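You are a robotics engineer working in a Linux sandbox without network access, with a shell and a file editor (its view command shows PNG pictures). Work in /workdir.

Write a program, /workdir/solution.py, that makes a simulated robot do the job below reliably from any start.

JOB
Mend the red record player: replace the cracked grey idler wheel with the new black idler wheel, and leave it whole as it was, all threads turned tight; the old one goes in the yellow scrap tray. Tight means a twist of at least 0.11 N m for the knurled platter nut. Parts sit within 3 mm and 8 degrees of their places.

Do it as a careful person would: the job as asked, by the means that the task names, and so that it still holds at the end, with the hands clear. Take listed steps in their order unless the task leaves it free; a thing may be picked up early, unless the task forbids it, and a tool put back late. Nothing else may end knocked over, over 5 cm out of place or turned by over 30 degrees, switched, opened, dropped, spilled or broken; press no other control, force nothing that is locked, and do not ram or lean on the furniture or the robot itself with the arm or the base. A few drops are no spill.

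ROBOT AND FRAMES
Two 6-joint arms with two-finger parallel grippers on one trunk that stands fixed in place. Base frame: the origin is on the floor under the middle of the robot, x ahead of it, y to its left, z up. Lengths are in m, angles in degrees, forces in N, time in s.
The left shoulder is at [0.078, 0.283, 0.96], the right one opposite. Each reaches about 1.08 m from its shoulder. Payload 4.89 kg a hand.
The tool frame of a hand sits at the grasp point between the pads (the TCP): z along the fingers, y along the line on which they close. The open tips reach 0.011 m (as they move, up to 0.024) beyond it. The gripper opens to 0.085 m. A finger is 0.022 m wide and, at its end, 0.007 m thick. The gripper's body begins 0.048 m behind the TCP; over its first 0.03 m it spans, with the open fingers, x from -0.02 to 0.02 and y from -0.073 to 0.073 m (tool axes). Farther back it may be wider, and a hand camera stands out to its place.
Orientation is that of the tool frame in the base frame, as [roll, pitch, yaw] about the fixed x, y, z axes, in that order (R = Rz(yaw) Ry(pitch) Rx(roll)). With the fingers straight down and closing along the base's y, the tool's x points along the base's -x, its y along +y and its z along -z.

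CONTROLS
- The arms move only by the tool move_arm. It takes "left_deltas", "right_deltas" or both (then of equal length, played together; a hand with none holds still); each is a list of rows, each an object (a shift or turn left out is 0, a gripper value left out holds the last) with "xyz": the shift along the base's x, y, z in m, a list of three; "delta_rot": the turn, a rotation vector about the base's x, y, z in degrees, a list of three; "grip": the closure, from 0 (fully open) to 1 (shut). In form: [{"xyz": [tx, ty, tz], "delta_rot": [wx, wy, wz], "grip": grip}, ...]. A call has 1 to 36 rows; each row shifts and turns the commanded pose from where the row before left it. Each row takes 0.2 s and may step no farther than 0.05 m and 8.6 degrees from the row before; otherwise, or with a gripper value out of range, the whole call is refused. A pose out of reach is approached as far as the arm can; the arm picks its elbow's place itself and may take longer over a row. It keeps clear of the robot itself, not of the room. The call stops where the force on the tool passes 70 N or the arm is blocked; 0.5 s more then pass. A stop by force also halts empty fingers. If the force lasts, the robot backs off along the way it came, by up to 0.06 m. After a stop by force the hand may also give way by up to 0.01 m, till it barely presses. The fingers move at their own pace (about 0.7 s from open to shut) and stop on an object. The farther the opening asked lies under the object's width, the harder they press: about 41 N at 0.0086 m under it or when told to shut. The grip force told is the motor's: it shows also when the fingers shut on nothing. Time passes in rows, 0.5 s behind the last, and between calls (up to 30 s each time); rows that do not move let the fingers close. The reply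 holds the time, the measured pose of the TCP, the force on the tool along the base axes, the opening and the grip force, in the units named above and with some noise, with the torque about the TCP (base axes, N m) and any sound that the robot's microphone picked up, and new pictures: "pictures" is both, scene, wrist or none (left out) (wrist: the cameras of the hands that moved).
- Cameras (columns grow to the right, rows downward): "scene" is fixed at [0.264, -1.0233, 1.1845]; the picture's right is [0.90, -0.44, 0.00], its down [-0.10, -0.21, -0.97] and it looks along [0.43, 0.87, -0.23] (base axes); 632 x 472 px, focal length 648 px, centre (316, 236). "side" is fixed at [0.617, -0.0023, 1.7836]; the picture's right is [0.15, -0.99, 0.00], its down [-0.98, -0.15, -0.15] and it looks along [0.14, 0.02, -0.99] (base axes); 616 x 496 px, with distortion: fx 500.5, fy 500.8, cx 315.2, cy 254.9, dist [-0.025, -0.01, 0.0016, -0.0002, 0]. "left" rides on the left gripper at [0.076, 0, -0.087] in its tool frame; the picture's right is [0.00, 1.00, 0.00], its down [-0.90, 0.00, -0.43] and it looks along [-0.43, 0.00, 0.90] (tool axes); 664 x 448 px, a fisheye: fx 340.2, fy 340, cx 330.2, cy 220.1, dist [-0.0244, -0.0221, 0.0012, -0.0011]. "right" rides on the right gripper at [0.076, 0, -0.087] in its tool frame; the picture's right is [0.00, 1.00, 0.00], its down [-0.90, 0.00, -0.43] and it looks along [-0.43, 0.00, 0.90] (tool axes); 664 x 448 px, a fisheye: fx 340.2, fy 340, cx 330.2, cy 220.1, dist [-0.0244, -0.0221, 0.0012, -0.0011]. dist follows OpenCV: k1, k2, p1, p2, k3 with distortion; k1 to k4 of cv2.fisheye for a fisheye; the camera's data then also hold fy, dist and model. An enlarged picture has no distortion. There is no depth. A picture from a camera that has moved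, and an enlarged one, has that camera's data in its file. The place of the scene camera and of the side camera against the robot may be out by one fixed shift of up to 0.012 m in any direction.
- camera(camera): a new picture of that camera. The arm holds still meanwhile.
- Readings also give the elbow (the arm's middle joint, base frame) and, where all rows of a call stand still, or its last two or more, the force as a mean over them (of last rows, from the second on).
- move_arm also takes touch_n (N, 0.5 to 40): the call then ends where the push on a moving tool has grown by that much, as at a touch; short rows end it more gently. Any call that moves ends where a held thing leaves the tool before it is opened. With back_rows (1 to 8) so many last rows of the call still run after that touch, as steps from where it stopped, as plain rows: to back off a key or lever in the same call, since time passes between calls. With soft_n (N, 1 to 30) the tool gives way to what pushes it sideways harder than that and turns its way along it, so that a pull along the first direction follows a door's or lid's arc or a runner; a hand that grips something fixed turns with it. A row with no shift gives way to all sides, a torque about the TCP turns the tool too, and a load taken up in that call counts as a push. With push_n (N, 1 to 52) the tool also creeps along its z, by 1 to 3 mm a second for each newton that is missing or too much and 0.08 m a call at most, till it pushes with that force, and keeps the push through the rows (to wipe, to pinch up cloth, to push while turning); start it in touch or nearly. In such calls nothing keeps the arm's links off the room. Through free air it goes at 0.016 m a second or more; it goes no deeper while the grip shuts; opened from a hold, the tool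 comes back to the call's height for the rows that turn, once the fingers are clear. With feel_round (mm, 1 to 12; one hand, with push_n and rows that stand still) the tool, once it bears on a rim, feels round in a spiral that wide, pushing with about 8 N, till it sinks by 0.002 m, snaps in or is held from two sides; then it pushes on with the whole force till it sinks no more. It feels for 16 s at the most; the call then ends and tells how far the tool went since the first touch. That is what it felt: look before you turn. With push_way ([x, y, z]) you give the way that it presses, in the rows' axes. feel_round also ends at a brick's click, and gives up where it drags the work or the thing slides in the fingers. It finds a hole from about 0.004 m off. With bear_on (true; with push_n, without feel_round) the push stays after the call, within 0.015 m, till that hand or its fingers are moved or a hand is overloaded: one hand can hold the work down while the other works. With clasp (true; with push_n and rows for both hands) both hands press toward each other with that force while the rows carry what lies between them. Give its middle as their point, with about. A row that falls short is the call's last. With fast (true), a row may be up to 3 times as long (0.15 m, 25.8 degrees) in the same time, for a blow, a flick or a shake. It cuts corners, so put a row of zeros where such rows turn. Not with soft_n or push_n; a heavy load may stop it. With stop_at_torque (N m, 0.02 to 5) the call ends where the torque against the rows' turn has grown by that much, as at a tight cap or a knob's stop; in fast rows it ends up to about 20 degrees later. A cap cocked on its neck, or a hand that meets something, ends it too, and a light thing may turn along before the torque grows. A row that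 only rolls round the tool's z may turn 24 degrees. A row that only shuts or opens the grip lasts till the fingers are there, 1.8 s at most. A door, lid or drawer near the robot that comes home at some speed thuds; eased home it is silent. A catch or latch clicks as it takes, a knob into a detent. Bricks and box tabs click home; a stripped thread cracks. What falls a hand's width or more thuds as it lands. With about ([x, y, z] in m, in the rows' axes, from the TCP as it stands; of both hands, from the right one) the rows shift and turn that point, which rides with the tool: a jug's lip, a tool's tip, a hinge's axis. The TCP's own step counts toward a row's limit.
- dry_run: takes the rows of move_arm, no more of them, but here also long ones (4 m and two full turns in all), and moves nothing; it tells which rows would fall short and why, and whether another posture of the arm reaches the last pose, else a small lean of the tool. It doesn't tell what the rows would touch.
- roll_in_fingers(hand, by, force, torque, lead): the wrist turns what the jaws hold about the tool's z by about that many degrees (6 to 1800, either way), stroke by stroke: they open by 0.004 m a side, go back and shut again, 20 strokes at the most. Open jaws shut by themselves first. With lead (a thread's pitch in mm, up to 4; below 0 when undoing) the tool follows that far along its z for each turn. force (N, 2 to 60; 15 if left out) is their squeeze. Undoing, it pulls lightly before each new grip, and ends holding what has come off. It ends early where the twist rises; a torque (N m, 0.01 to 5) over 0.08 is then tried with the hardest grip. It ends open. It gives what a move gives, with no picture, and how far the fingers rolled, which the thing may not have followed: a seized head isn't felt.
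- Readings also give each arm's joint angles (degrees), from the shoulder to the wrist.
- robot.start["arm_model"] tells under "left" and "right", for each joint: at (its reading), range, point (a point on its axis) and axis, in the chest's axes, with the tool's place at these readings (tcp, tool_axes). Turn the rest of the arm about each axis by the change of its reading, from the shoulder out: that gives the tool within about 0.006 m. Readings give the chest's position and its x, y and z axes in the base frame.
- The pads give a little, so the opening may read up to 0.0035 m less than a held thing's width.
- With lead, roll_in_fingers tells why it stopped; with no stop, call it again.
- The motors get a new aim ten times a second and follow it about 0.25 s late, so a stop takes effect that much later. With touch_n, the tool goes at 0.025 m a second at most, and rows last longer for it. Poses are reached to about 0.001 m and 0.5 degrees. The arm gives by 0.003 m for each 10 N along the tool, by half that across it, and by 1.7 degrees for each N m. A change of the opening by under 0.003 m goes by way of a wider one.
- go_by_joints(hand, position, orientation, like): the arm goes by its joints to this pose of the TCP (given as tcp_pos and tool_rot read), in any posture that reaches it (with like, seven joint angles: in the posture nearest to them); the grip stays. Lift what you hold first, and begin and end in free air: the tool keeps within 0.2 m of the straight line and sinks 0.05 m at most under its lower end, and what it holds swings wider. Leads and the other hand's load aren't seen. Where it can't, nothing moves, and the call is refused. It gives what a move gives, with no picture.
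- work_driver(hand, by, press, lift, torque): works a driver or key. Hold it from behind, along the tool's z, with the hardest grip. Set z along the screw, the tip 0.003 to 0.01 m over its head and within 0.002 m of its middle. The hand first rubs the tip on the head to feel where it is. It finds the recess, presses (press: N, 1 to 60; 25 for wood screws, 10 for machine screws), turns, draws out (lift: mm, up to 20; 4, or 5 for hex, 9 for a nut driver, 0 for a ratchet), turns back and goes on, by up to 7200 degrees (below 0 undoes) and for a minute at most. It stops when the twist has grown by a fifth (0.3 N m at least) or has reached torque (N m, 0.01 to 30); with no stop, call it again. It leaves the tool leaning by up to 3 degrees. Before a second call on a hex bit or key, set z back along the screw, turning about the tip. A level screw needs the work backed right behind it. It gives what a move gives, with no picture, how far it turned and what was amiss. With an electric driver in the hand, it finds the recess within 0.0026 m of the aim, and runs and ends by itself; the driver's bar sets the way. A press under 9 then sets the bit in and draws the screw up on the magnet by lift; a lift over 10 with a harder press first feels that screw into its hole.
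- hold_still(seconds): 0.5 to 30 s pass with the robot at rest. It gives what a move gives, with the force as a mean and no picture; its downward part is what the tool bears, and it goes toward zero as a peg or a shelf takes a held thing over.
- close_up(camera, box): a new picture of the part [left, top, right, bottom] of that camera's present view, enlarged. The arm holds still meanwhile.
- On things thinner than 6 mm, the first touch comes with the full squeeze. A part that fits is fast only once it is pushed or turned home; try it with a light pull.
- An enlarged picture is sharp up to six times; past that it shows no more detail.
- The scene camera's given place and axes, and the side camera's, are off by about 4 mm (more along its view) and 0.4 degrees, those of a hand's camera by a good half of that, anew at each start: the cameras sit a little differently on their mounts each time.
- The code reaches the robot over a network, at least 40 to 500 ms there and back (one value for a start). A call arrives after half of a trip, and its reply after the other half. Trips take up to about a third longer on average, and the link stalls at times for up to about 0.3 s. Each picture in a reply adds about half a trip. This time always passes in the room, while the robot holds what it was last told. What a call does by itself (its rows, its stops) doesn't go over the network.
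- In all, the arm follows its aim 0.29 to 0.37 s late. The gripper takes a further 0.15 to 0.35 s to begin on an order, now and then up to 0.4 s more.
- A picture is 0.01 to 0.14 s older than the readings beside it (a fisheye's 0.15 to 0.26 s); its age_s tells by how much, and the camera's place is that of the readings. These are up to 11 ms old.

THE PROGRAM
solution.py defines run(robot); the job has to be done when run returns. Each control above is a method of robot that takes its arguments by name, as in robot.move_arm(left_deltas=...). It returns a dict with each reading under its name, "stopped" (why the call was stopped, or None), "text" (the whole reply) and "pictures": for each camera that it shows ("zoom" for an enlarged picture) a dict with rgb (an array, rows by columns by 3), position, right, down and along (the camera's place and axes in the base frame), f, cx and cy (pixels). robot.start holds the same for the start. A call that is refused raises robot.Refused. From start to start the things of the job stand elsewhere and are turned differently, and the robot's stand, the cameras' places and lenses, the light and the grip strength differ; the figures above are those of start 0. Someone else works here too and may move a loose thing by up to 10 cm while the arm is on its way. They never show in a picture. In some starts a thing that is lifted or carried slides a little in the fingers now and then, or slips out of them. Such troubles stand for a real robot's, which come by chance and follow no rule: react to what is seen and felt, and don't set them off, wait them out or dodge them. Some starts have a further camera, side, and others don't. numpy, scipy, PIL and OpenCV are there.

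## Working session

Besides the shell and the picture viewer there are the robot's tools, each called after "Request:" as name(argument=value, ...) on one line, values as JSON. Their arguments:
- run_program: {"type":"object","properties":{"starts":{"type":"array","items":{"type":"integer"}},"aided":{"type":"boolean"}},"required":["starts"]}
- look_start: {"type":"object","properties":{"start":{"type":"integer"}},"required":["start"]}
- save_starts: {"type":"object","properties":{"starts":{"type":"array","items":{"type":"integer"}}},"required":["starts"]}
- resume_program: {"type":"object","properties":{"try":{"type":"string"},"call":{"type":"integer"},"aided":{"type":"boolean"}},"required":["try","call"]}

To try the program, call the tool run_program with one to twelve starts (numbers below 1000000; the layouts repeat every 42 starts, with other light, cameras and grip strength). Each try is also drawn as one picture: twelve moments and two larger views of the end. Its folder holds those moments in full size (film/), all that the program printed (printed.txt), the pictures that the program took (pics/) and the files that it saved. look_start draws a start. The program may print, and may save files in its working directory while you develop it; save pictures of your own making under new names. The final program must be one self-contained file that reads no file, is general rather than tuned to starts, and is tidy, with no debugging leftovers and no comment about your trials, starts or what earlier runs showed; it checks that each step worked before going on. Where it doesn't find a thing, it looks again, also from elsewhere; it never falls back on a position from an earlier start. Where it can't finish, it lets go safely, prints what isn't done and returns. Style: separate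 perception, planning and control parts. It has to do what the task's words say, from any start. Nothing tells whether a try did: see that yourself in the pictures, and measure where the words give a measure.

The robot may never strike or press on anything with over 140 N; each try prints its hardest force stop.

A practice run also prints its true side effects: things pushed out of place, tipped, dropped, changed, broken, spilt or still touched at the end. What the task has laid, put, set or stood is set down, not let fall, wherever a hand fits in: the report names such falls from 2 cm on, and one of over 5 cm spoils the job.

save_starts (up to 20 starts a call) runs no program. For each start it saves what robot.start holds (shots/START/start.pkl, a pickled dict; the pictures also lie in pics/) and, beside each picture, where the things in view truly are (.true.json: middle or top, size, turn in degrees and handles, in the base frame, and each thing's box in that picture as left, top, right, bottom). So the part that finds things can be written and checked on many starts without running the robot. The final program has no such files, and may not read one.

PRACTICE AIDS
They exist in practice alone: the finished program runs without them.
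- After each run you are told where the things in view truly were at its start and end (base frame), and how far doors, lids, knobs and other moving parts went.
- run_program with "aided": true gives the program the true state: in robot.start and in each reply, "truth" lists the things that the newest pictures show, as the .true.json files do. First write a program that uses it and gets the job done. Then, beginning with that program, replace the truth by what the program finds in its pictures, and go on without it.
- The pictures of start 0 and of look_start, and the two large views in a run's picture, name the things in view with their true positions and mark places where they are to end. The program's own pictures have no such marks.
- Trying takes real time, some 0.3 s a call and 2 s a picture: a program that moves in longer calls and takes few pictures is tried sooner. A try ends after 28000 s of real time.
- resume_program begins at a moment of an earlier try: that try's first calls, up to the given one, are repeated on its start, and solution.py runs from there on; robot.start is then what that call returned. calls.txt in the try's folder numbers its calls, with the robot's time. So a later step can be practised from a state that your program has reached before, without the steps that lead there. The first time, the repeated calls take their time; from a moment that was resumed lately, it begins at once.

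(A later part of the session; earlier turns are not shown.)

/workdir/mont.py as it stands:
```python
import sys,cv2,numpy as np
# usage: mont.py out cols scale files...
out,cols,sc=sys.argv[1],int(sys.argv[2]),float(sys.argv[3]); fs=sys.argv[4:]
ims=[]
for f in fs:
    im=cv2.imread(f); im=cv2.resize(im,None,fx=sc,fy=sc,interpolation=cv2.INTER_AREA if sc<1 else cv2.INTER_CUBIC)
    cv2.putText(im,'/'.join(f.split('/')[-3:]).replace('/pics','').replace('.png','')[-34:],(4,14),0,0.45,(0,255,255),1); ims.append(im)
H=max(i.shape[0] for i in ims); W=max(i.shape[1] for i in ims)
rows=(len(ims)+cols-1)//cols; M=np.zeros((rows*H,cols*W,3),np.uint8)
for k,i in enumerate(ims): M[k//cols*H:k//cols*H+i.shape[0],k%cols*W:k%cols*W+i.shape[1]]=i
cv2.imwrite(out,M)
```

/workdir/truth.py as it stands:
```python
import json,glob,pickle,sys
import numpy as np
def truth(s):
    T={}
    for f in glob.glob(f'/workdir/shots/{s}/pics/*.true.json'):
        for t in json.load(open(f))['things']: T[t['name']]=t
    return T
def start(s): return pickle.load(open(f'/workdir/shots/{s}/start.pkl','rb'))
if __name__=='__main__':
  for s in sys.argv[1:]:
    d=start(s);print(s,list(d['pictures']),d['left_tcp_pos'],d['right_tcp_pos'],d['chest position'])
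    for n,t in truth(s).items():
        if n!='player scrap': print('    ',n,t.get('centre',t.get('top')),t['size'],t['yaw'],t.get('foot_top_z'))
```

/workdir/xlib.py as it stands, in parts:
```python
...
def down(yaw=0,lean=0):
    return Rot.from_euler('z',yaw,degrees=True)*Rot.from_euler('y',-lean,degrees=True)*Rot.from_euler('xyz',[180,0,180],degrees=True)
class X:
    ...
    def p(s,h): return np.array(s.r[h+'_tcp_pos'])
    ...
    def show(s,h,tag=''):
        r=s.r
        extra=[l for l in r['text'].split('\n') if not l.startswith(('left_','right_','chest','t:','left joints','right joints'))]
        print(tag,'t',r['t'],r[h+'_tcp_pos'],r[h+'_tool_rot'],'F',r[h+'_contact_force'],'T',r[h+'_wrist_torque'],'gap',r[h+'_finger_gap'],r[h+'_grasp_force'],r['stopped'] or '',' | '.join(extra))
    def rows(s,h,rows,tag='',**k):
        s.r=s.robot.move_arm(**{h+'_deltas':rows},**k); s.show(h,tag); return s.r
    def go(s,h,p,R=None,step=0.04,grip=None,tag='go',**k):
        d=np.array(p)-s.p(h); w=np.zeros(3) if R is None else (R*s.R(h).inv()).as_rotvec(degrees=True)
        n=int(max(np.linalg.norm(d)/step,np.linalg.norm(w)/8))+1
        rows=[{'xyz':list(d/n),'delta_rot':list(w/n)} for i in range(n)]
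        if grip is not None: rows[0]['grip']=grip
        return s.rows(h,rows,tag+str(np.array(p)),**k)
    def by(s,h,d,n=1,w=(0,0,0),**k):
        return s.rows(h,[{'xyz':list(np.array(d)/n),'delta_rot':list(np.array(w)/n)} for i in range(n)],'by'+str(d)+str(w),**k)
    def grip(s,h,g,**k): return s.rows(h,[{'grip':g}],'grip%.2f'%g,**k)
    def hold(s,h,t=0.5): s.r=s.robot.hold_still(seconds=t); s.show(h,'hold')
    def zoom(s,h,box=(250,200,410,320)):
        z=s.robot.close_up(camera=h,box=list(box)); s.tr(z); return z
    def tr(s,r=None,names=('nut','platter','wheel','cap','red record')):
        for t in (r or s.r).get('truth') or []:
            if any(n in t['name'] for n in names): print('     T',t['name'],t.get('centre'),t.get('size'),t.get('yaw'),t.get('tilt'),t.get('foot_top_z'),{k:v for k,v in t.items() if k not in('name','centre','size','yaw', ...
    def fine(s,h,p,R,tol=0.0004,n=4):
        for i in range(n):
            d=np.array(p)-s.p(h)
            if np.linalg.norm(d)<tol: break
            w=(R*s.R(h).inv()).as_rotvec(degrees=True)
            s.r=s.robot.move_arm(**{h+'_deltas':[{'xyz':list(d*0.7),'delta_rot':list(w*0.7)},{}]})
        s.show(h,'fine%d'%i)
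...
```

```bash
cd /workdir; grep -m1 "stopped in row" runs/010_start0/log.txt | cut -c150-; cat > e.py <<'E'
def run(robot):
    x=X(robot); h='left'
    for i in range(8): 
        x.by(h,[0,0,-0.001])
        if x.r[h+'_contact_force'][2]>12: break
    z=robot.close_up(camera='scene',box=[240,230,340,305]); x.tr(z,('platter',))
    x.zoom(h,(270,210,390,330))
    x.by(h,[0,0,-0.004],n=4,w=(0,0,10))
    x.by(h,[0,0,-0.0],n=4,w=(0,0,-10))
    z=robot.close_up(camera='scene',box=[240,230,340,305]); x.tr(z,('platter',))
    x.grip(h,0.25)
    z=robot.close_up(camera='scene',box=[240,230,340,305]); x.tr(z,('platter',))
E
cat xlib.py e.py > solution.py
```

```text
row 9 (left hand): the force on the tool changed by as much as was asked; the commanded pose now lies on the row's line, as far along as the tool got stopped in row 9 (left hand): the force on the tool changed by as much as was asked; the commanded pose now lies on the row's line, as far along as the tool got
```

Request:
resume_program(try="010_start0", call=159, aided=true)

```text
start 0: the program ran to its end; ended at 463 s after 15 calls; force stops 0; side effects: none; picture: runs/011_start0/film.png
truly, at the start (base frame, m): red record player middle [0.819, 0.198, 0.78], turned -48.0 degrees; black idler wheel middle [0.94, -0.222, 0.734], turned -83.0 degrees; record platter middle [0.798, 0.222, 0.802], turned -48.0 degrees; knurled platter nut middle [0.798, 0.222, 0.828], turned -48.0 degrees; player scrap top [0.696, -0.094, 0.734], turned -92.0 degrees; yellow scrap tray middle [0.696, -0.094, 0.744], turned -92.0 degrees; new spares board middle [0.841, -0.071, 0.734], turned -88.0 degrees
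truly, at the end (base frame, m): red record player middle [0.819, 0.198, 0.78], turned -48.0 degrees; black idler wheel middle [0.94, -0.222, 0.734], turned -83.0 degrees; record platter middle [0.798, 0.222, 0.802], turned -46.0 degrees; white idler cap middle [0.795, 0.163, 0.797], turned -48.0 degrees; knurled platter nut middle [0.661, 0.399, 0.736], turned -36.0 degrees; cracked grey idler wheel middle [0.795, 0.163, 0.787], turned -47.0 degrees; player scrap top [0.696, -0.094, 0.734], turned -92.0 degrees; new spares board middle [0.841, -0.071, 0.734], turned -88.0 degrees; yellow scrap tray middle [0.696, -0.094, 0.744], turned -92.0 degrees; record player leaflet middle [1.141, 0.094, 0.863], turned -90.0 degrees; red t-shirt middle [1.096, 0.423, 0.76], its own corners (two of the hem, then the upper outer ends) [[1.064, 0.412, 0.739], [1.09, 0.405, 0.731], [1.154, 0.337, 0.731], [1.069, 0.523, 0.732]], the middle of its top edge [1.14, 0.44, 0.732], 21% lying open
```

```bash
cd /workdir; d=$(ls -d runs/* | tail -1); echo $d; grep -v -e 'T red' -e 'T kn' -e 'T bl' -e '^go' $d/log.txt | cut -c1-160; tail -1 $d/calls.txt; python3 mont.py m.png 4 0.7 $(ls $d/pics/*zoom.png)
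```

```text
runs/011_start0
by[0, 0, -0.001](0, 0, 0) t 449.2 [0.7984, 0.2219, 0.8489] [-179.9, -0.1, 180.0] F [-2.3, -2.9, -1.2] T [-0.1, 0.04, 0.03] gap 0.0369 40.6  
by[0, 0, -0.001](0, 0, 0) t 450.2 [0.7978, 0.2219, 0.8457] [-180.0, 0.1, -179.9] F [2.2, -1.6, -4.4] T [-0.04, -0.04, 0.0] gap 0.0369 40.0  
by[0, 0, -0.001](0, 0, 0) t 451.3 [0.798, 0.2219, 0.8454] [179.9, 0.0, -179.9] F [-0.2, -1.2, -3.3] T [0.0, 0.01, -0.01] gap 0.0369 40.5  
by[0, 0, -0.001](0, 0, 0) t 452.4 [0.7981, 0.2219, 0.8442] [179.9, 0.0, -179.9] F [-0.4, 0.1, -3.9] T [-0.01, 0.0, -0.01] gap 0.0369 40.5  
by[0, 0, -0.001](0, 0, 0) t 453.4 [0.7982, 0.2219, 0.844] [179.9, 0.0, -179.9] F [0.4, -0.8, -4.4] T [-0.01, 0.03, -0.01] gap 0.0369 40.2  
by[0, 0, -0.001](0, 0, 0) t 454.5 [0.7979, 0.2219, 0.8426] [179.9, 0.0, -179.9] F [0.0, -0.5, -3.3] T [-0.03, 0.01, -0.04] gap 0.0369 40.4  
by[0, 0, -0.001](0, 0, 0) t 455.5 [0.7981, 0.2219, 0.841] [179.9, 0.0, -179.9] F [-0.2, -0.3, -3.7] T [-0.01, 0.02, 0.0] gap 0.0369 40.3  
by[0, 0, -0.001](0, 0, 0) t 456.5 [0.7983, 0.222, 0.84] [179.9, 0.0, -179.9] F [-0.6, -0.7, -3.4] T [-0.03, 0.01, 0.02] gap 0.0369 40.1  
     T record platter [0.798, 0.222, 0.812] [0.17, 0.17, 0.037] -46.0 0 [0.793, 0.831] 
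     T record platter [0.798, 0.222, 0.812] [0.17, 0.17, 0.037] -46.0 0 [0.793, 0.831] 
     T white idler cap [0.795, 0.163, 0.797] [0.016, 0.016, 0.01] -48.0 0 [0.792, 0.802] 
     T cracked grey idler wheel [0.795, 0.163, 0.787] [0.044, 0.044, 0.009] -47.0 0 [0.782, 0.791] 
by[0, 0, -0.004](0, 0, 10) t 459.0 [0.7981, 0.2219, 0.8361] [179.9, 0.0, -170.3] F [-0.3, 0.7, -3.5] T [0.04, 0.0, -0.01] gap 0.0369 40.4  
by[0, 0, -0.0](0, 0, -10) t 460.6 [0.7983, 0.2219, 0.8364] [-179.9, -0.1, 179.7] F [-1.3, -1.6, -3.4] T [-0.08, 0.03, -0.01] gap 0.0369 39.9  
     T record platter [0.798, 0.222, 0.808] [0.17, 0.17, 0.037] -46.0 0 [0.789, 0.828] 
grip0.25 t 462.7 [0.7989, 0.222, 0.8365] [-179.9, -0.2, 179.6] F [0.4, 0.3, -0.1] T [0.0, 0.01, 0.02] gap 0.0643 0.0  
     T record platter [0.798, 0.222, 0.802] [0.17, 0.17, 0.037] -46.0 0 [0.784, 0.821] 
174 462.9 s close_up
```

View /workdir/m.png

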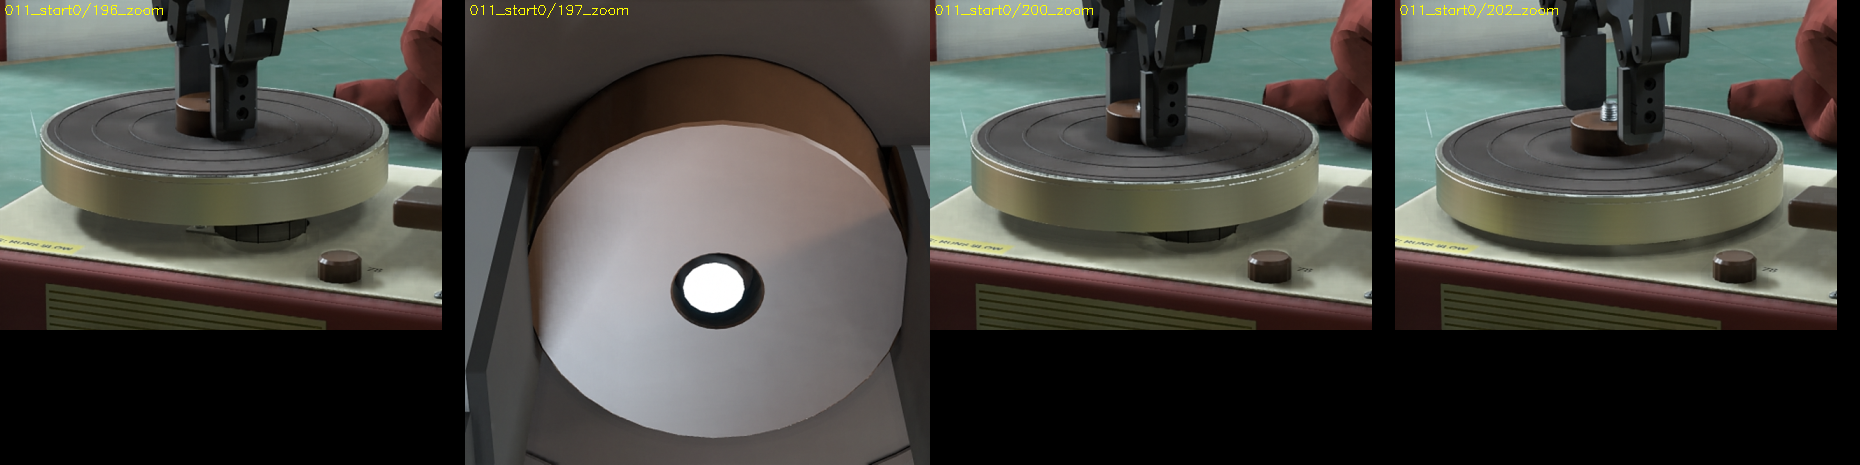

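```bash
cd /workdir; cat > e.py <<'E'
def run(robot):
    x=X(robot); h='left'
    R=down(0); C=np.array([0.661,0.399,0]); S=np.array([0.798,0.222,0])
    x.by(h,[0,0,0.05],n=2)
    x.go(h,C+[0,0,0.88],R,grip=0.45); x.go(h,C+[0,0,0.77],R); x.go(h,C+[0,0,0.755],R,step=0.01); x.fine(h,C+[0,0,0.755],R); x.grip(h,1)
    x.by(h,[0,0,0.125],n=8); x.go(h,S+[0,0,0.88],R,step=0.03); x.go(h,S+[0,0,0.86],R); x.fine(h,S+[0,0,0.86],R)
    x.by(h,[0,0,-0.015],n=15,touch_n=4)
    z=robot.close_up(camera='scene',box=[260,230,320,275]); x.tr(z,('nut',))
    x.rows(h,[{}]*5,push_n=5)
    z=robot.close_up(camera='scene',box=[260,230,320,275]); x.tr(z,('nut',))
    x.rows(h,[{'delta_rot':[0,0,8]}]*15,push_n=5)
    z=robot.close_up(camera='scene',box=[260,230,320,275]); x.tr(z,('nut',))
    x.rows(h,[{'delta_rot':[0,0,-8]}]*30,push_n=5,stop_at_torque=0.1)
    z=robot.close_up(camera='scene',box=[260,230,320,275]); x.tr(z,('nut',))
    x.grip(h,0.55)
    x.by(h,[0,0,0],w=(0,0,120),n=6)
    for i in range(3):
        x.r=robot.roll_in_fingers(hand=h,by=720,force=20,lead=1.25,torque=0.16); x.show(h,'roll')
        z=robot.close_up(camera='scene',box=[260,230,320,275]); x.tr(z,('nut','platter'))
        if x.r['stopped']: break
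E
cat xlib.py e.py > solution.py
```

```text
(no output)
```

Request:
resume_program(try="011_start0", call=173, aided=true)

```text
start 0: the program ran to its end; ended at 676 s after 32 calls; force stops 0; side effects: none; picture: runs/012_start0/film.png
truly, at the start (base frame, m): red record player middle [0.819, 0.198, 0.78], turned -48.0 degrees; black idler wheel middle [0.94, -0.222, 0.734], turned -83.0 degrees; record platter middle [0.798, 0.222, 0.802], turned -48.0 degrees; knurled platter nut middle [0.798, 0.222, 0.828], turned -48.0 degrees; player scrap top [0.696, -0.094, 0.734], turned -92.0 degrees; yellow scrap tray middle [0.696, -0.094, 0.744], turned -92.0 degrees; new spares board middle [0.841, -0.071, 0.734], turned -88.0 degrees
truly, at the end (base frame, m): red record player middle [0.819, 0.198, 0.78], turned -48.0 degrees; black idler wheel middle [0.94, -0.222, 0.734], turned -83.0 degrees; record platter middle [0.798, 0.222, 0.802], turned -3.0 degrees; knurled platter nut middle [0.798, 0.222, 0.829], turned -27.0 degrees; player scrap top [0.696, -0.094, 0.734], turned -92.0 degrees; new spares board middle [0.841, -0.071, 0.734], turned -88.0 degrees; yellow scrap tray middle [0.696, -0.094, 0.744], turned -92.0 degrees; record player leaflet middle [1.141, 0.094, 0.863], turned -90.0 degrees; red t-shirt middle [1.096, 0.423, 0.76], its own corners (two of the hem, then the upper outer ends) [[1.064, 0.412, 0.739], [1.09, 0.405, 0.731], [1.154, 0.337, 0.731], [1.069, 0.523, 0.732]], the middle of its top edge [1.14, 0.44, 0.732], 21% lying open
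```

```bash
cd /workdir; d=$(ls -d runs/* | tail -1); echo $d; grep -v -e 'T red'  -e 'T bl' -e '^go' $d/log.txt | cut -c1-330; tail -1 $d/calls.txt; python3 mont.py m.png 4 0.5 $(ls $d/pics/*zoom.png)
```

```text
runs/012_start0
by[0, 0, 0.05](0, 0, 0) t 463.9 [0.799, 0.222, 0.8858] [-179.9, -0.1, 179.6] F [0.7, 0.2, -0.4] T [0.01, 0.02, 0.01] gap 0.0642 0.1  
fine3 t 473.5 [0.6611, 0.3981, 0.7544] [179.9, 0.0, -179.9] F [-0.6, 0.4, -0.2] T [-0.05, 0.0, -0.01] gap 0.0466 0.0  
grip1.00 t 475.2 [0.6601, 0.3983, 0.7543] [-179.9, -0.1, 179.9] F [-0.5, -0.6, 0.7] T [-0.02, 0.01, 0.01] gap 0.0249 41.0  
by[0, 0, 0.125](0, 0, 0) t 477.6 [0.6597, 0.3981, 0.879] [-179.9, -0.1, 179.9] F [0.6, -0.3, 0.0] T [0.04, 0.01, 0.02] gap 0.0249 41.6  
fine3 t 486.1 [0.798, 0.2218, 0.8594] [180.0, -0.3, 179.9] F [-0.1, 0.2, 0.0] T [0.0, 0.01, -0.02] gap 0.0249 40.7  
by[0, 0, -0.015](0, 0, 0) t 488.3 [0.7972, 0.2215, 0.8539] [180.0, -0.3, 179.9] F [-0.4, -0.5, 0.4] T [-0.01, 0.04, -0.02] gap 0.0249 40.7 stopped in row 7 (left hand): the force on the tool changed by as much as was asked; the commanded pose now lies on the row's line, as far along as the tool got stopped in row 7 (left hand): 
     T knurled platter nut [0.798, 0.222, 0.836] [0.026, 0.025, 0.013] -36.0 0 [0.829, 0.843] 
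 t 490.6 [0.7972, 0.2215, 0.8539] [180.0, -0.2, 179.9] F [-1.3, 0.4, 4.0] T [0.0, 0.01, 0.02] gap 0.0249 41.1  
     T knurled platter nut [0.798, 0.222, 0.836] [0.026, 0.025, 0.013] -36.0 0 [0.829, 0.843] 
 t 494.8 [0.7974, 0.2215, 0.8493] [-179.8, 0.0, -60.6] F [0.1, 0.6, 4.3] T [0.03, 0.04, -0.48] gap 0.0256 40.9  
     T knurled platter nut [0.798, 0.222, 0.836] [0.026, 0.025, 0.013] -34.0 0 [0.83, 0.843] 
 t 502.0 [0.7976, 0.2218, 0.8485] [180.0, 0.1, 60.1] F [0.2, 0.2, 4.8] T [-0.01, 0.02, 0.01] gap 0.0256 41.0  
     T knurled platter nut [0.798, 0.222, 0.835] [0.026, 0.025, 0.013] 87.0 0 [0.829, 0.842] 
grip0.55 t 504.2 [0.7976, 0.2218, 0.8485] [-179.9, 0.1, 60.2] F [-0.3, -0.1, 0.2] T [0.01, 0.0, 0.02] gap 0.038 0.0  
by[0, 0, 0](0, 0, 120) t 506.3 [0.7975, 0.2216, 0.8473] [179.9, 0.2, -180.0] F [-0.1, -0.4, 0.2] T [-0.01, 0.04, 0.0] gap 0.038 0.0  
roll t 558.4 [0.7975, 0.2217, 0.845] [179.6, 0.5, 179.5] F [0.6, -0.3, 0.5] T [-0.01, 0.0, 0.01] gap 0.0384 0.0  fingers rolled: 720.0 | strokes: 6
     T record platter [0.798, 0.222, 0.802] [0.17, 0.17, 0.037] -46.0 0 [0.784, 0.821] 
     T knurled platter nut [0.798, 0.222, 0.833] [0.026, 0.025, 0.013] 87.0 0 [0.826, 0.839] 
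roll t 625.5 [0.7977, 0.221, 0.8449] [179.5, 0.2, 111.2] F [0.6, -0.3, -0.4] T [0.0, 0.01, -0.01] gap 0.0384 0.0  fingers rolled: 688.0 | strokes: 9
     T record platter [0.798, 0.222, 0.802] [0.17, 0.17, 0.037] -120.0 0 [0.784, 0.821] 
     T knurled platter nut [0.798, 0.222, 0.83] [0.026, 0.025, 0.013] 86.0 0 [0.824, 0.837] 
roll t 675.0 [0.7979, 0.221, 0.8452] [179.7, 0.6, 118.6] F [0.2, 0.0, -0.4] T [0.04, 0.01, 0.02] gap 0.0384 0.0 the twist at the wrist rose to the torque asked for fingers rolled: 472.0 | strokes: 7 | stopped: the twist at the wrist rose to the torque asked for
     T record platter [0.798, 0.222, 0.802] [0.17, 0.17, 0.037] -3.0 0 [0.784, 0.821] 
     T knurled platter nut [0.798, 0.222, 0.829] [0.026, 0.025, 0.013] -27.0 0 [0.822, 0.835] 
205 675.3 s close_up
```

View /workdir/m.png

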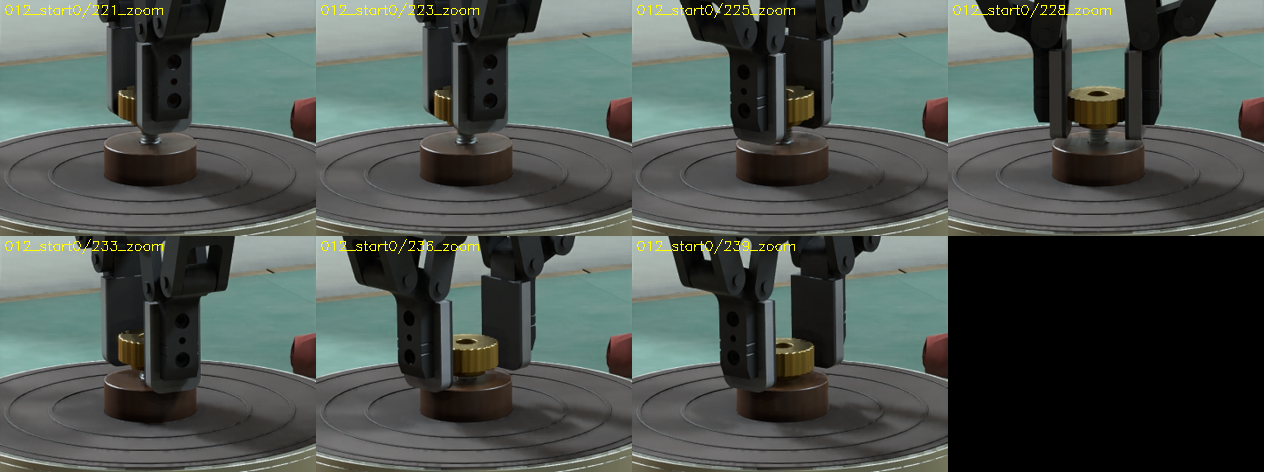

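```bash
cd /workdir; cat > e.py <<'E'
def run(robot):
    x=X(robot); h='left'
    R=down(0); S=np.array([0.798,0.222,0])
    x.go(h,S+[0,0,0.848],down(60)); x.fine(h,S+[0,0,0.848],down(60)); x.grip(h,1)
    for i in range(12):
        x.rows(h,[{'delta_rot':[0,0,-4]},{},{},{},{}])
        if i%3==2: z=robot.close_up(camera='scene',box=[260,230,320,275]); x.tr(z,('nut',))
    x.hold(h,1); x.hold(h,1); x.hold(h,1)
    x.grip(h,0.55); x.grip(h,1)
    for i in range(12):
        x.rows(h,[{'delta_rot':[0,0,5]},{},{},{},{}])
        if i%3==2: z=robot.close_up(camera='scene',box=[260,230,320,275]); x.tr(z,('nut',))
    x.rows(h,[{'delta_rot':[0,0,-4]}]*30,stop_at_torque=0.15)
    x.hold(h,1); z=robot.close_up(camera='scene',box=[260,230,320,275]); x.tr(z,('nut',))
    x.rows(h,[{'delta_rot':[0,0,-4]}]*30,stop_at_torque=0.15)
    x.hold(h,1); z=robot.close_up(camera='scene',box=[260,230,320,275]); x.tr(z,('nut',))
E
cat xlib.py e.py > solution.py
```

```text
(no output)
```

Request:
resume_program(try="012_start0", call=204, aided=true)

```text
start 0: the program ran to its end; ended at 752 s after 49 calls; force stops 0; side effects: player nut is still touched; picture: runs/013_start0/film.png
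truly, at the start (base frame, m): red record player middle [0.819, 0.198, 0.78], turned -48.0 degrees; black idler wheel middle [0.94, -0.222, 0.734], turned -83.0 degrees; record platter middle [0.798, 0.222, 0.802], turned -48.0 degrees; knurled platter nut middle [0.798, 0.222, 0.828], turned -48.0 degrees; player scrap top [0.696, -0.094, 0.734], turned -92.0 degrees; yellow scrap tray middle [0.696, -0.094, 0.744], turned -92.0 degrees; new spares board middle [0.841, -0.071, 0.734], turned -88.0 degrees
truly, at the end (base frame, m): red record player middle [0.819, 0.198, 0.78], turned -48.0 degrees; black idler wheel middle [0.94, -0.222, 0.734], turned -83.0 degrees; record platter middle [0.798, 0.222, 0.802], turned -3.0 degrees; knurled platter nut middle [0.798, 0.222, 0.829], turned -29.0 degrees; player scrap top [0.696, -0.094, 0.734], turned -92.0 degrees; new spares board middle [0.841, -0.071, 0.734], turned -88.0 degrees; yellow scrap tray middle [0.696, -0.094, 0.744], turned -92.0 degrees; record player leaflet middle [1.141, 0.094, 0.863], turned -90.0 degrees; red t-shirt middle [1.096, 0.423, 0.76], its own corners (two of the hem, then the upper outer ends) [[1.064, 0.412, 0.739], [1.09, 0.405, 0.731], [1.154, 0.337, 0.731], [1.069, 0.523, 0.732]], the middle of its top edge [1.14, 0.44, 0.732], 21% lying open
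```

```bash
cd /workdir; d=$(ls -d runs/* | tail -1); echo $d; grep -v -e 'T red'  -e 'T bl' -e '^go' $d/log.txt | cut -c1-230; tail -1 $d/calls.txt
```

```text
runs/013_start0
fine3 t 684.0 [0.7982, 0.2219, 0.8477] [-179.9, 0.1, -119.7] F [-0.9, -0.1, -0.1] T [0.0, 0.0, 0.02] gap 0.0382 0.0  
grip1.00 t 685.6 [0.7978, 0.2221, 0.8478] [180.0, 0.1, -120.2] F [-1.7, 0.4, 0.4] T [0.03, 0.04, 0.02] gap 0.0262 40.8  
 t 687.5 [0.7979, 0.2221, 0.8478] [-180.0, 0.0, -123.7] F [1.0, -0.6, 0.4] T [0.04, 0.0, 0.18] gap 0.0262 40.9  
 t 689.3 [0.7979, 0.2221, 0.8478] [-180.0, 0.0, -127.7] F [0.4, 0.5, -0.2] T [-0.02, -0.03, 0.12] gap 0.0262 40.4  
 t 691.1 [0.7979, 0.2222, 0.8478] [-179.9, 0.1, -131.6] F [-0.3, 0.8, 0.8] T [-0.06, -0.07, 0.19] gap 0.0262 41.2  
     T knurled platter nut [0.798, 0.222, 0.828] [0.026, 0.025, 0.013] -37.0 0 [0.822, 0.835] 
 t 693.4 [0.798, 0.2221, 0.8478] [180.0, -0.1, -135.8] F [0.0, -0.4, 0.5] T [-0.07, -0.05, 0.13] gap 0.0259 40.4  
 t 695.2 [0.798, 0.2221, 0.8478] [-179.9, -0.1, -140.1] F [0.3, -0.3, -0.1] T [0.0, 0.02, 0.0] gap 0.0253 41.4  
 t 697.1 [0.7981, 0.2221, 0.8478] [180.0, -0.1, -143.8] F [0.0, 0.0, 0.1] T [0.01, -0.03, 0.23] gap 0.0248 40.7  
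     T knurled platter nut [0.798, 0.222, 0.828] [0.026, 0.025, 0.013] -37.0 0 [0.822, 0.835] 
 t 699.3 [0.7982, 0.2222, 0.8477] [-180.0, -0.1, -147.3] F [0.4, 0.8, 0.0] T [-0.01, -0.01, 0.48] gap 0.0248 40.5  
 t 701.2 [0.7978, 0.2218, 0.8477] [179.9, 0.0, -151.0] F [-0.2, 1.7, 2.1] T [0.08, -0.05, 0.51] gap 0.0255 41.0  
 t 703.1 [0.7975, 0.2215, 0.8475] [179.9, 0.0, -155.1] F [-1.5, 0.9, 1.7] T [0.0, 0.02, 0.42] gap 0.0256 40.7  
     T knurled platter nut [0.798, 0.222, 0.828] [0.026, 0.025, 0.013] -37.0 0 [0.822, 0.835] 
 t 705.3 [0.7973, 0.2214, 0.8474] [179.7, 0.0, -159.4] F [0.5, 0.0, 0.8] T [0.05, -0.02, 0.38] gap 0.0261 40.8  
 t 707.1 [0.7973, 0.2215, 0.8473] [-180.0, 0.1, -163.5] F [-0.1, -0.8, 0.3] T [0.09, 0.02, 0.31] gap 0.0261 41.0  
 t 709.0 [0.7974, 0.2216, 0.8473] [-179.9, 0.1, -167.6] F [0.6, -0.2, 0.8] T [-0.07, -0.03, 0.19] gap 0.0261 41.0  
     T knurled platter nut [0.798, 0.222, 0.828] [0.026, 0.025, 0.013] -37.0 0 [0.822, 0.835] 
hold t 711.1 [0.7974, 0.2216, 0.8473] [-179.7, 0.1, -167.9] F [-0.5, 0.6, 0.3] T [-0.2, -0.05, 0.09] gap 0.0261 40.8  
hold t 712.8 [0.7974, 0.2216, 0.8473] [-179.7, 0.1, -168.0] F [-0.3, 0.8, 0.6] T [-0.17, -0.04, -0.01] gap 0.0261 40.9  
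hold t 714.6 [0.7974, 0.2216, 0.8473] [-179.8, 0.1, -168.0] F [-0.7, 0.4, 0.4] T [-0.18, -0.05, -0.06] gap 0.0261 41.1  
grip0.55 t 716.6 [0.7974, 0.2216, 0.8472] [-179.8, 0.1, -168.0] F [-0.5, -0.2, -0.9] T [-0.04, 0.0, 0.0] gap 0.0389 0.0  
grip1.00 t 718.2 [0.7974, 0.2216, 0.8473] [-179.8, 0.1, -168.0] F [-0.2, 0.4, 0.0] T [0.01, 0.01, 0.03] gap 0.0261 40.9  
 t 720.1 [0.7974, 0.2216, 0.8474] [-179.8, 0.1, -163.5] F [0.7, -0.4, -0.4] T [0.02, -0.02, -0.15] gap 0.0261 41.1  
 t 722.0 [0.7974, 0.2216, 0.8474] [-179.8, 0.1, -158.4] F [-0.7, -0.6, -0.2] T [-0.04, -0.01, -0.12] gap 0.0261 40.7  
 t 723.8 [0.7974, 0.2215, 0.8474] [-179.8, 0.1, -153.2] F [-0.5, 0.2, 0.3] T [0.0, -0.03, -0.1] gap 0.0261 41.3  
     T knurled platter nut [0.798, 0.222, 0.829] [0.026, 0.025, 0.013] -22.0 0 [0.822, 0.835] 
 t 726.0 [0.7974, 0.2215, 0.8474] [-179.8, 0.1, -148.1] F [-0.2, 0.2, -0.8] T [0.0, 0.01, -0.07] gap 0.0261 40.7  
 t 727.8 [0.7974, 0.2215, 0.8474] [-179.8, 0.1, -143.0] F [-0.4, -1.1, 0.6] T [-0.01, 0.01, -0.04] gap 0.0261 40.9  
 t 729.6 [0.7974, 0.2215, 0.8474] [-179.8, 0.1, -138.0] F [-0.1, 0.0, -0.2] T [0.01, -0.02, -0.01] gap 0.0261 40.7  
     T knurled platter nut [0.798, 0.222, 0.829] [0.026, 0.025, 0.013] -7.0 0 [0.822, 0.835] 
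 t 731.8 [0.7974, 0.2215, 0.8475] [-179.8, 0.1, -133.1] F [0.7, 0.3, -0.6] T [-0.01, 0.02, -0.03] gap 0.0261 40.6  
 t 733.7 [0.7974, 0.2214, 0.8475] [-179.8, 0.1, -128.1] F [0.3, -1.0, 0.2] T [0.02, 0.0, -0.01] gap 0.0261 41.2  
 t 735.5 [0.7974, 0.2214, 0.8475] [-179.8, 0.1, -123.3] F [-0.3, 0.8, -1.1] T [0.01, 0.02, -0.02] gap 0.0261 40.6  
     T knurled platter nut [0.798, 0.222, 0.829] [0.026, 0.025, 0.013] 8.0 0 [0.822, 0.835] 
 t 737.7 [0.7975, 0.2214, 0.8475] [-179.8, 0.1, -118.2] F [-0.2, -0.3, -0.4] T [0.0, 0.0, 0.03] gap 0.0261 40.8  
 t 739.6 [0.7975, 0.2214, 0.8475] [-179.8, 0.1, -113.0] F [0.1, 0.1, 0.1] T [-0.01, -0.02, 0.0] gap 0.0261 40.2  
 t 741.4 [0.7975, 0.2214, 0.8475] [-179.9, 0.1, -108.1] F [-3.3, 1.3, 0.3] T [-0.04, -0.01, -0.02] gap 0.0261 40.7  
     T knurled platter nut [0.798, 0.222, 0.829] [0.026, 0.025, 0.013] 23.0 0 [0.822, 0.835] 
 t 745.8 [0.7974, 0.2216, 0.8474] [-179.8, 0.1, -157.1] F [1.2, 0.1, -0.4] T [0.0, 0.0, -0.13] gap 0.0261 40.5 stopped in row 13 (left hand): the torque grew by the amount asked; the commanded pose is now the measured one stopped 
hold t 747.5 [0.7974, 0.2216, 0.8474] [-179.8, 0.1, -156.9] F [0.2, -0.6, 0.1] T [0.03, 0.03, -0.14] gap 0.0261 40.4  
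     T knurled platter nut [0.798, 0.222, 0.829] [0.026, 0.025, 0.013] -26.0 0 [0.822, 0.835] 
 t 749.4 [0.7974, 0.2216, 0.8474] [-179.8, 0.1, -159.9] F [0.0, -0.1, 1.0] T [0.04, -0.03, -0.17] gap 0.0261 41.1 stopped in row 3 (left hand): the torque grew by the amount asked; the commanded pose is now the measured one stoppe
hold t 751.1 [0.7974, 0.2216, 0.8474] [-179.8, 0.1, -159.8] F [-0.7, 0.2, -0.4] T [0.01, 0.02, -0.14] gap 0.0261 41.1  
     T knurled platter nut [0.798, 0.222, 0.829] [0.026, 0.025, 0.013] -29.0 0 [0.822, 0.835] 
253 751.4 s close_up
```

```bash
cd /workdir; mkdir -p src; cat > src/10_head.py <<'E'
"""Replace the idler wheel of the red record player.

The left hand does the repair: nut off, platter off, cap off, worn wheel into the
scrap tray, new wheel on, then cap, platter and nut back. The right hand brings the
new wheel within its reach. The file has four parts: what is known about the things,
perception, planning and control; the job itself comes last.
"""
from dataclasses import dataclass, field, replace

import cv2
import numpy as np
from scipy.optimize import least_squares
from scipy.spatial.transform import Rotation

UP = np.array([0.0, 0.0, 1.0])


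def unit(v):
    return np.asarray(v, float) / np.linalg.norm(v)


def at_height(point, z):
    return np.array([point[0], point[1], z])


def heading(degrees):
    return np.array([np.cos(np.radians(degrees)), np.sin(np.radians(degrees)), 0.0])


def bearing(v):
    return float(np.degrees(np.arctan2(v[1], v[0])))


def wrap(degrees):
    return (degrees + 180.0) % 360.0 - 180.0


def angle_between(a, b):
    return float(np.degrees(np.arccos(np.clip(unit(a) @ unit(b), -1.0, 1.0))))


def flat_distance(a, b):
    return float(np.hypot(a[0] - b[0], a[1] - b[1]))


def across(axis):
    """Two unit vectors square to the axis and to each other."""
    u = unit(np.cross([0.0, 1.0, 0.0] if abs(axis[1]) < 0.9 else [1.0, 0.0, 0.0], axis))
    return u, np.cross(axis, u)

E
cat > dev0.py <<'E'
exec(open('/workdir/src/10_head.py').read())
class View:
    def __init__(self, picture):
        self.rgb = np.ascontiguousarray(picture['rgb'])
        self.position = np.array(picture['position'], float)
        axes = np.array([picture['right'], picture['down'], picture['along']], float).T
        self.axes = Rotation.from_matrix(axes).as_matrix()
        self.focal = np.array([picture['f'], picture.get('fy', picture['f'])], float)
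        self.centre = np.array([picture['cx'], picture['cy']], float)
        self.model = picture.get('model'); self.dist = picture.get('dist')
    def project(self, points):
        c = (np.asarray(points, float) - self.position) @ self.axes
        xy, z = c[..., :2], c[..., 2:]
        if self.model == 'fisheye':
            r = np.linalg.norm(xy, axis=-1, keepdims=True) + 1e-12
            t = np.arctan2(r, z); k = self.dist
            m = xy / r * t * (1 + k[0]*t**2 + k[1]*t**4 + k[2]*t**6 + k[3]*t**8)
            seen = t < 1.15
        else:
            m = xy / np.maximum(z, 1e-6); r2 = (m*m).sum(-1, keepdims=True); seen = (z > 0)&(r2<4)
            if self.model == 'radial':
                k1,k2,p1,p2,k3 = self.dist; x,y=m[...,:1],m[...,1:]
                m = m*(1+k1*r2+k2*r2**2+k3*r2**3)+np.concatenate([2*p1*x*y+p2*(r2+2*x*x),p1*(r2+2*y*y)+2*p2*x*y],-1)
                seen&=r2<1
        return np.where(seen, m*self.focal+self.centre, -1e4)
    def sample(self, points):
        px=self.project(points).astype(np.float32)
        return cv2.remap(self.rgb,px[...,0],px[...,1],cv2.INTER_LINEAR)
E
python3 - <<'E'
exec(open('dev0.py').read())
from truth import *
xs=np.arange(1.25,0.5,-0.004); ys=np.arange(0.8,-0.6,-0.004)
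G=np.stack(list(np.meshgrid(xs,ys,indexing='ij'))+[np.full((len(xs),len(ys)),0.73)],-1)
ims=[]
for s in range(32):
    d=start(s); im=View(d['pictures']['side']).sample(G).copy()
    for b,c in(((0.06,0.42),(255,0,0)),((0.06,-0.42),(0,0,255))):
        cv2.circle(im,(int((0.8-b[1])/0.004),int((1.25-b[0])/0.004)),int(0.91/0.004),c,1)
    cv2.putText(im,str(s),(4,14),0,0.5,(255,255,0),1); ims.append(im)
ims+= [ims[0]*0]*3
cv2.imwrite('m.png',np.vstack([np.hstack(ims[i*5:i*5+5]) for i in range(7)])[...,::-1])
E
```

```text
(no output)
```

View /workdir/m.png

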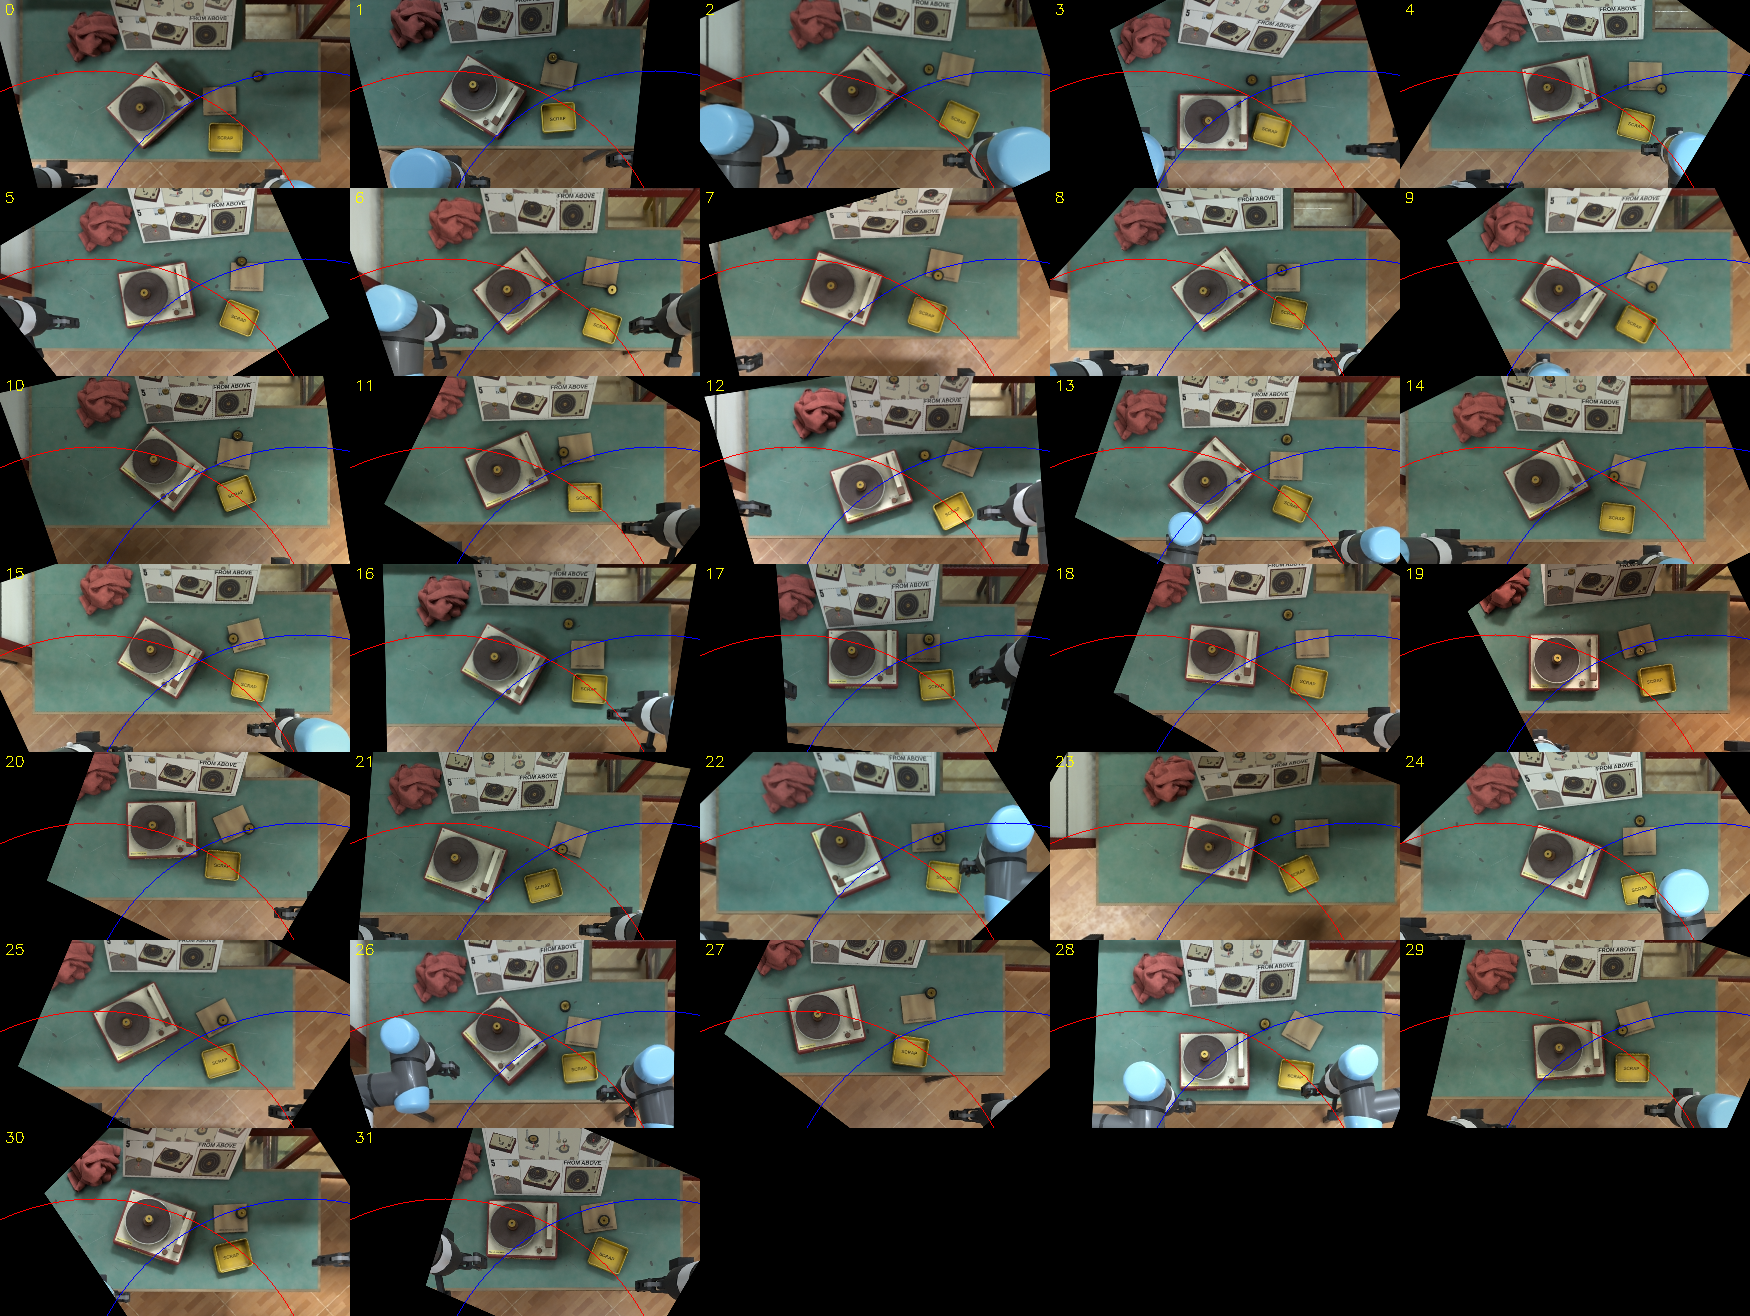

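```bash
cd /workdir; cat > e.py <<'E'
import pickle
exec(open('/workdir/dev0.py').read()) if False else None
def run(robot):
    x=X(robot); h='left'; out=[]
    def shot(name,P,dz,yaw,half,h='left'):
        R=down(yaw); T=np.array(P)+[0,0,dz]
        x.go(h,T,R,grip=0); x.hold(h)
        c=x.R(h).inv().apply(np.array(P)-x.p(h))-[0.076,0,-0.087]
        A=np.array([[0,1,0],[-0.9035,0,-0.4286],[-0.4286,0,0.9035]]); c=A@c
        t=np.arctan2(np.hypot(c[0],c[1]),c[2]); u=330+340*t*c[0]/np.hypot(c[0],c[1]); v=220+340*t*c[1]/np.hypot(c[0],c[1])
        s=340*half/np.linalg.norm(c)
        z=robot.close_up(camera=h,box=[int(max(u-s,0)),int(max(v-s,0)),int(min(u+s,663)),int(min(v+s,447))])
        out.append(dict(name=name,P=P,pic=z['pictures']['zoom'],tcp=x.p(h),rot=x.r[h+'_tool_rot']))
        return z
    for yaw,dz in((0,0.06),(-100,0.06),(100,0.06),(0,0.11)): shot('cap',[0.795,0.163,0.797],dz,yaw,0.035)
    for yaw,dz in((0,0.05),(-100,0.05),(100,0.05)): shot('spindle',[0.798,0.222,0.81],dz,yaw,0.035)
    x.by(h,[0,0,0.03])
    x.go(h,[0.661,0.399,0.89],down(0))
    for yaw,dz in((0,0.03),(-100,0.05),(100,0.05),(0,0.09)): shot('nut',[0.661,0.399,0.743],dz,yaw,0.024)
    for yaw,dz in((0,0.04),(-100,0.04),(100,0.04),(0,0.09)): 
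        shot('hub',[0.802,0.5,0.767],dz,yaw,0.03); shot('platter',[0.802,0.5,0.753],dz+0.014,yaw,0.10)
    x.go(h,[0.7,0.45,0.95],down(0))
    x.go('right',[0.9,-0.222,0.9],down(0))
    for yaw,dz in((0,0.04),(-100,0.04),(100,0.04),(0,0.09)): shot('wheel',[0.94,-0.222,0.739],dz,yaw,0.032,'right')
    pickle.dump(out,open('shots.pkl','wb'))
E
cat xlib.py e.py > solution.py
```

```text
(no output)
```

Request:
resume_program(try="008_start0", call=55)

```text
start 0: the program ran to its end; ended at 407 s after 73 calls; force stops 0; side effects: none; picture: runs/014_start0/film.png
truly, at the start (base frame, m): red record player middle [0.819, 0.198, 0.78], turned -48.0 degrees; black idler wheel middle [0.94, -0.222, 0.734], turned -83.0 degrees; record platter middle [0.798, 0.222, 0.802], turned -48.0 degrees; knurled platter nut middle [0.798, 0.222, 0.828], turned -48.0 degrees; player scrap top [0.696, -0.094, 0.734], turned -92.0 degrees; yellow scrap tray middle [0.696, -0.094, 0.744], turned -92.0 degrees; new spares board middle [0.841, -0.071, 0.734], turned -88.0 degrees
truly, at the end (base frame, m): red record player middle [0.819, 0.198, 0.78], turned -48.0 degrees; black idler wheel middle [0.94, -0.222, 0.734], turned -83.0 degrees; record platter middle [0.802, 0.5, 0.748], turned -47.0 degrees; white idler cap middle [0.795, 0.163, 0.797], turned -48.0 degrees; knurled platter nut middle [0.661, 0.399, 0.736], turned -36.0 degrees; cracked grey idler wheel middle [0.795, 0.163, 0.787], turned -48.0 degrees; player scrap top [0.696, -0.094, 0.734], turned -92.0 degrees; new spares board middle [0.841, -0.071, 0.734], turned -88.0 degrees; yellow scrap tray middle [0.696, -0.094, 0.744], turned -92.0 degrees; record player leaflet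 middle [1.141, 0.094, 0.863], turned -90.0 degrees; red t-shirt middle [1.096, 0.423, 0.76], its own corners (two of the hem, then the upper outer ends) [[1.064, 0.412, 0.739], [1.09, 0.405, 0.731], [1.154, 0.337, 0.731], [1.069, 0.523, 0.732]], the middle of its top edge [1.14, 0.44, 0.732], 21% lying open
```

```bash
cd /workdir; d=$(ls -d runs/* | tail -1); echo $d; ls $d; python3 mont.py m.png 6 0.42 $(ls $d/pics/*zoom.png)
```

```text
runs/014_start0
calls.txt
film
film.png
log.txt
pics
printed.txt
shots.pkl
solution.py
```

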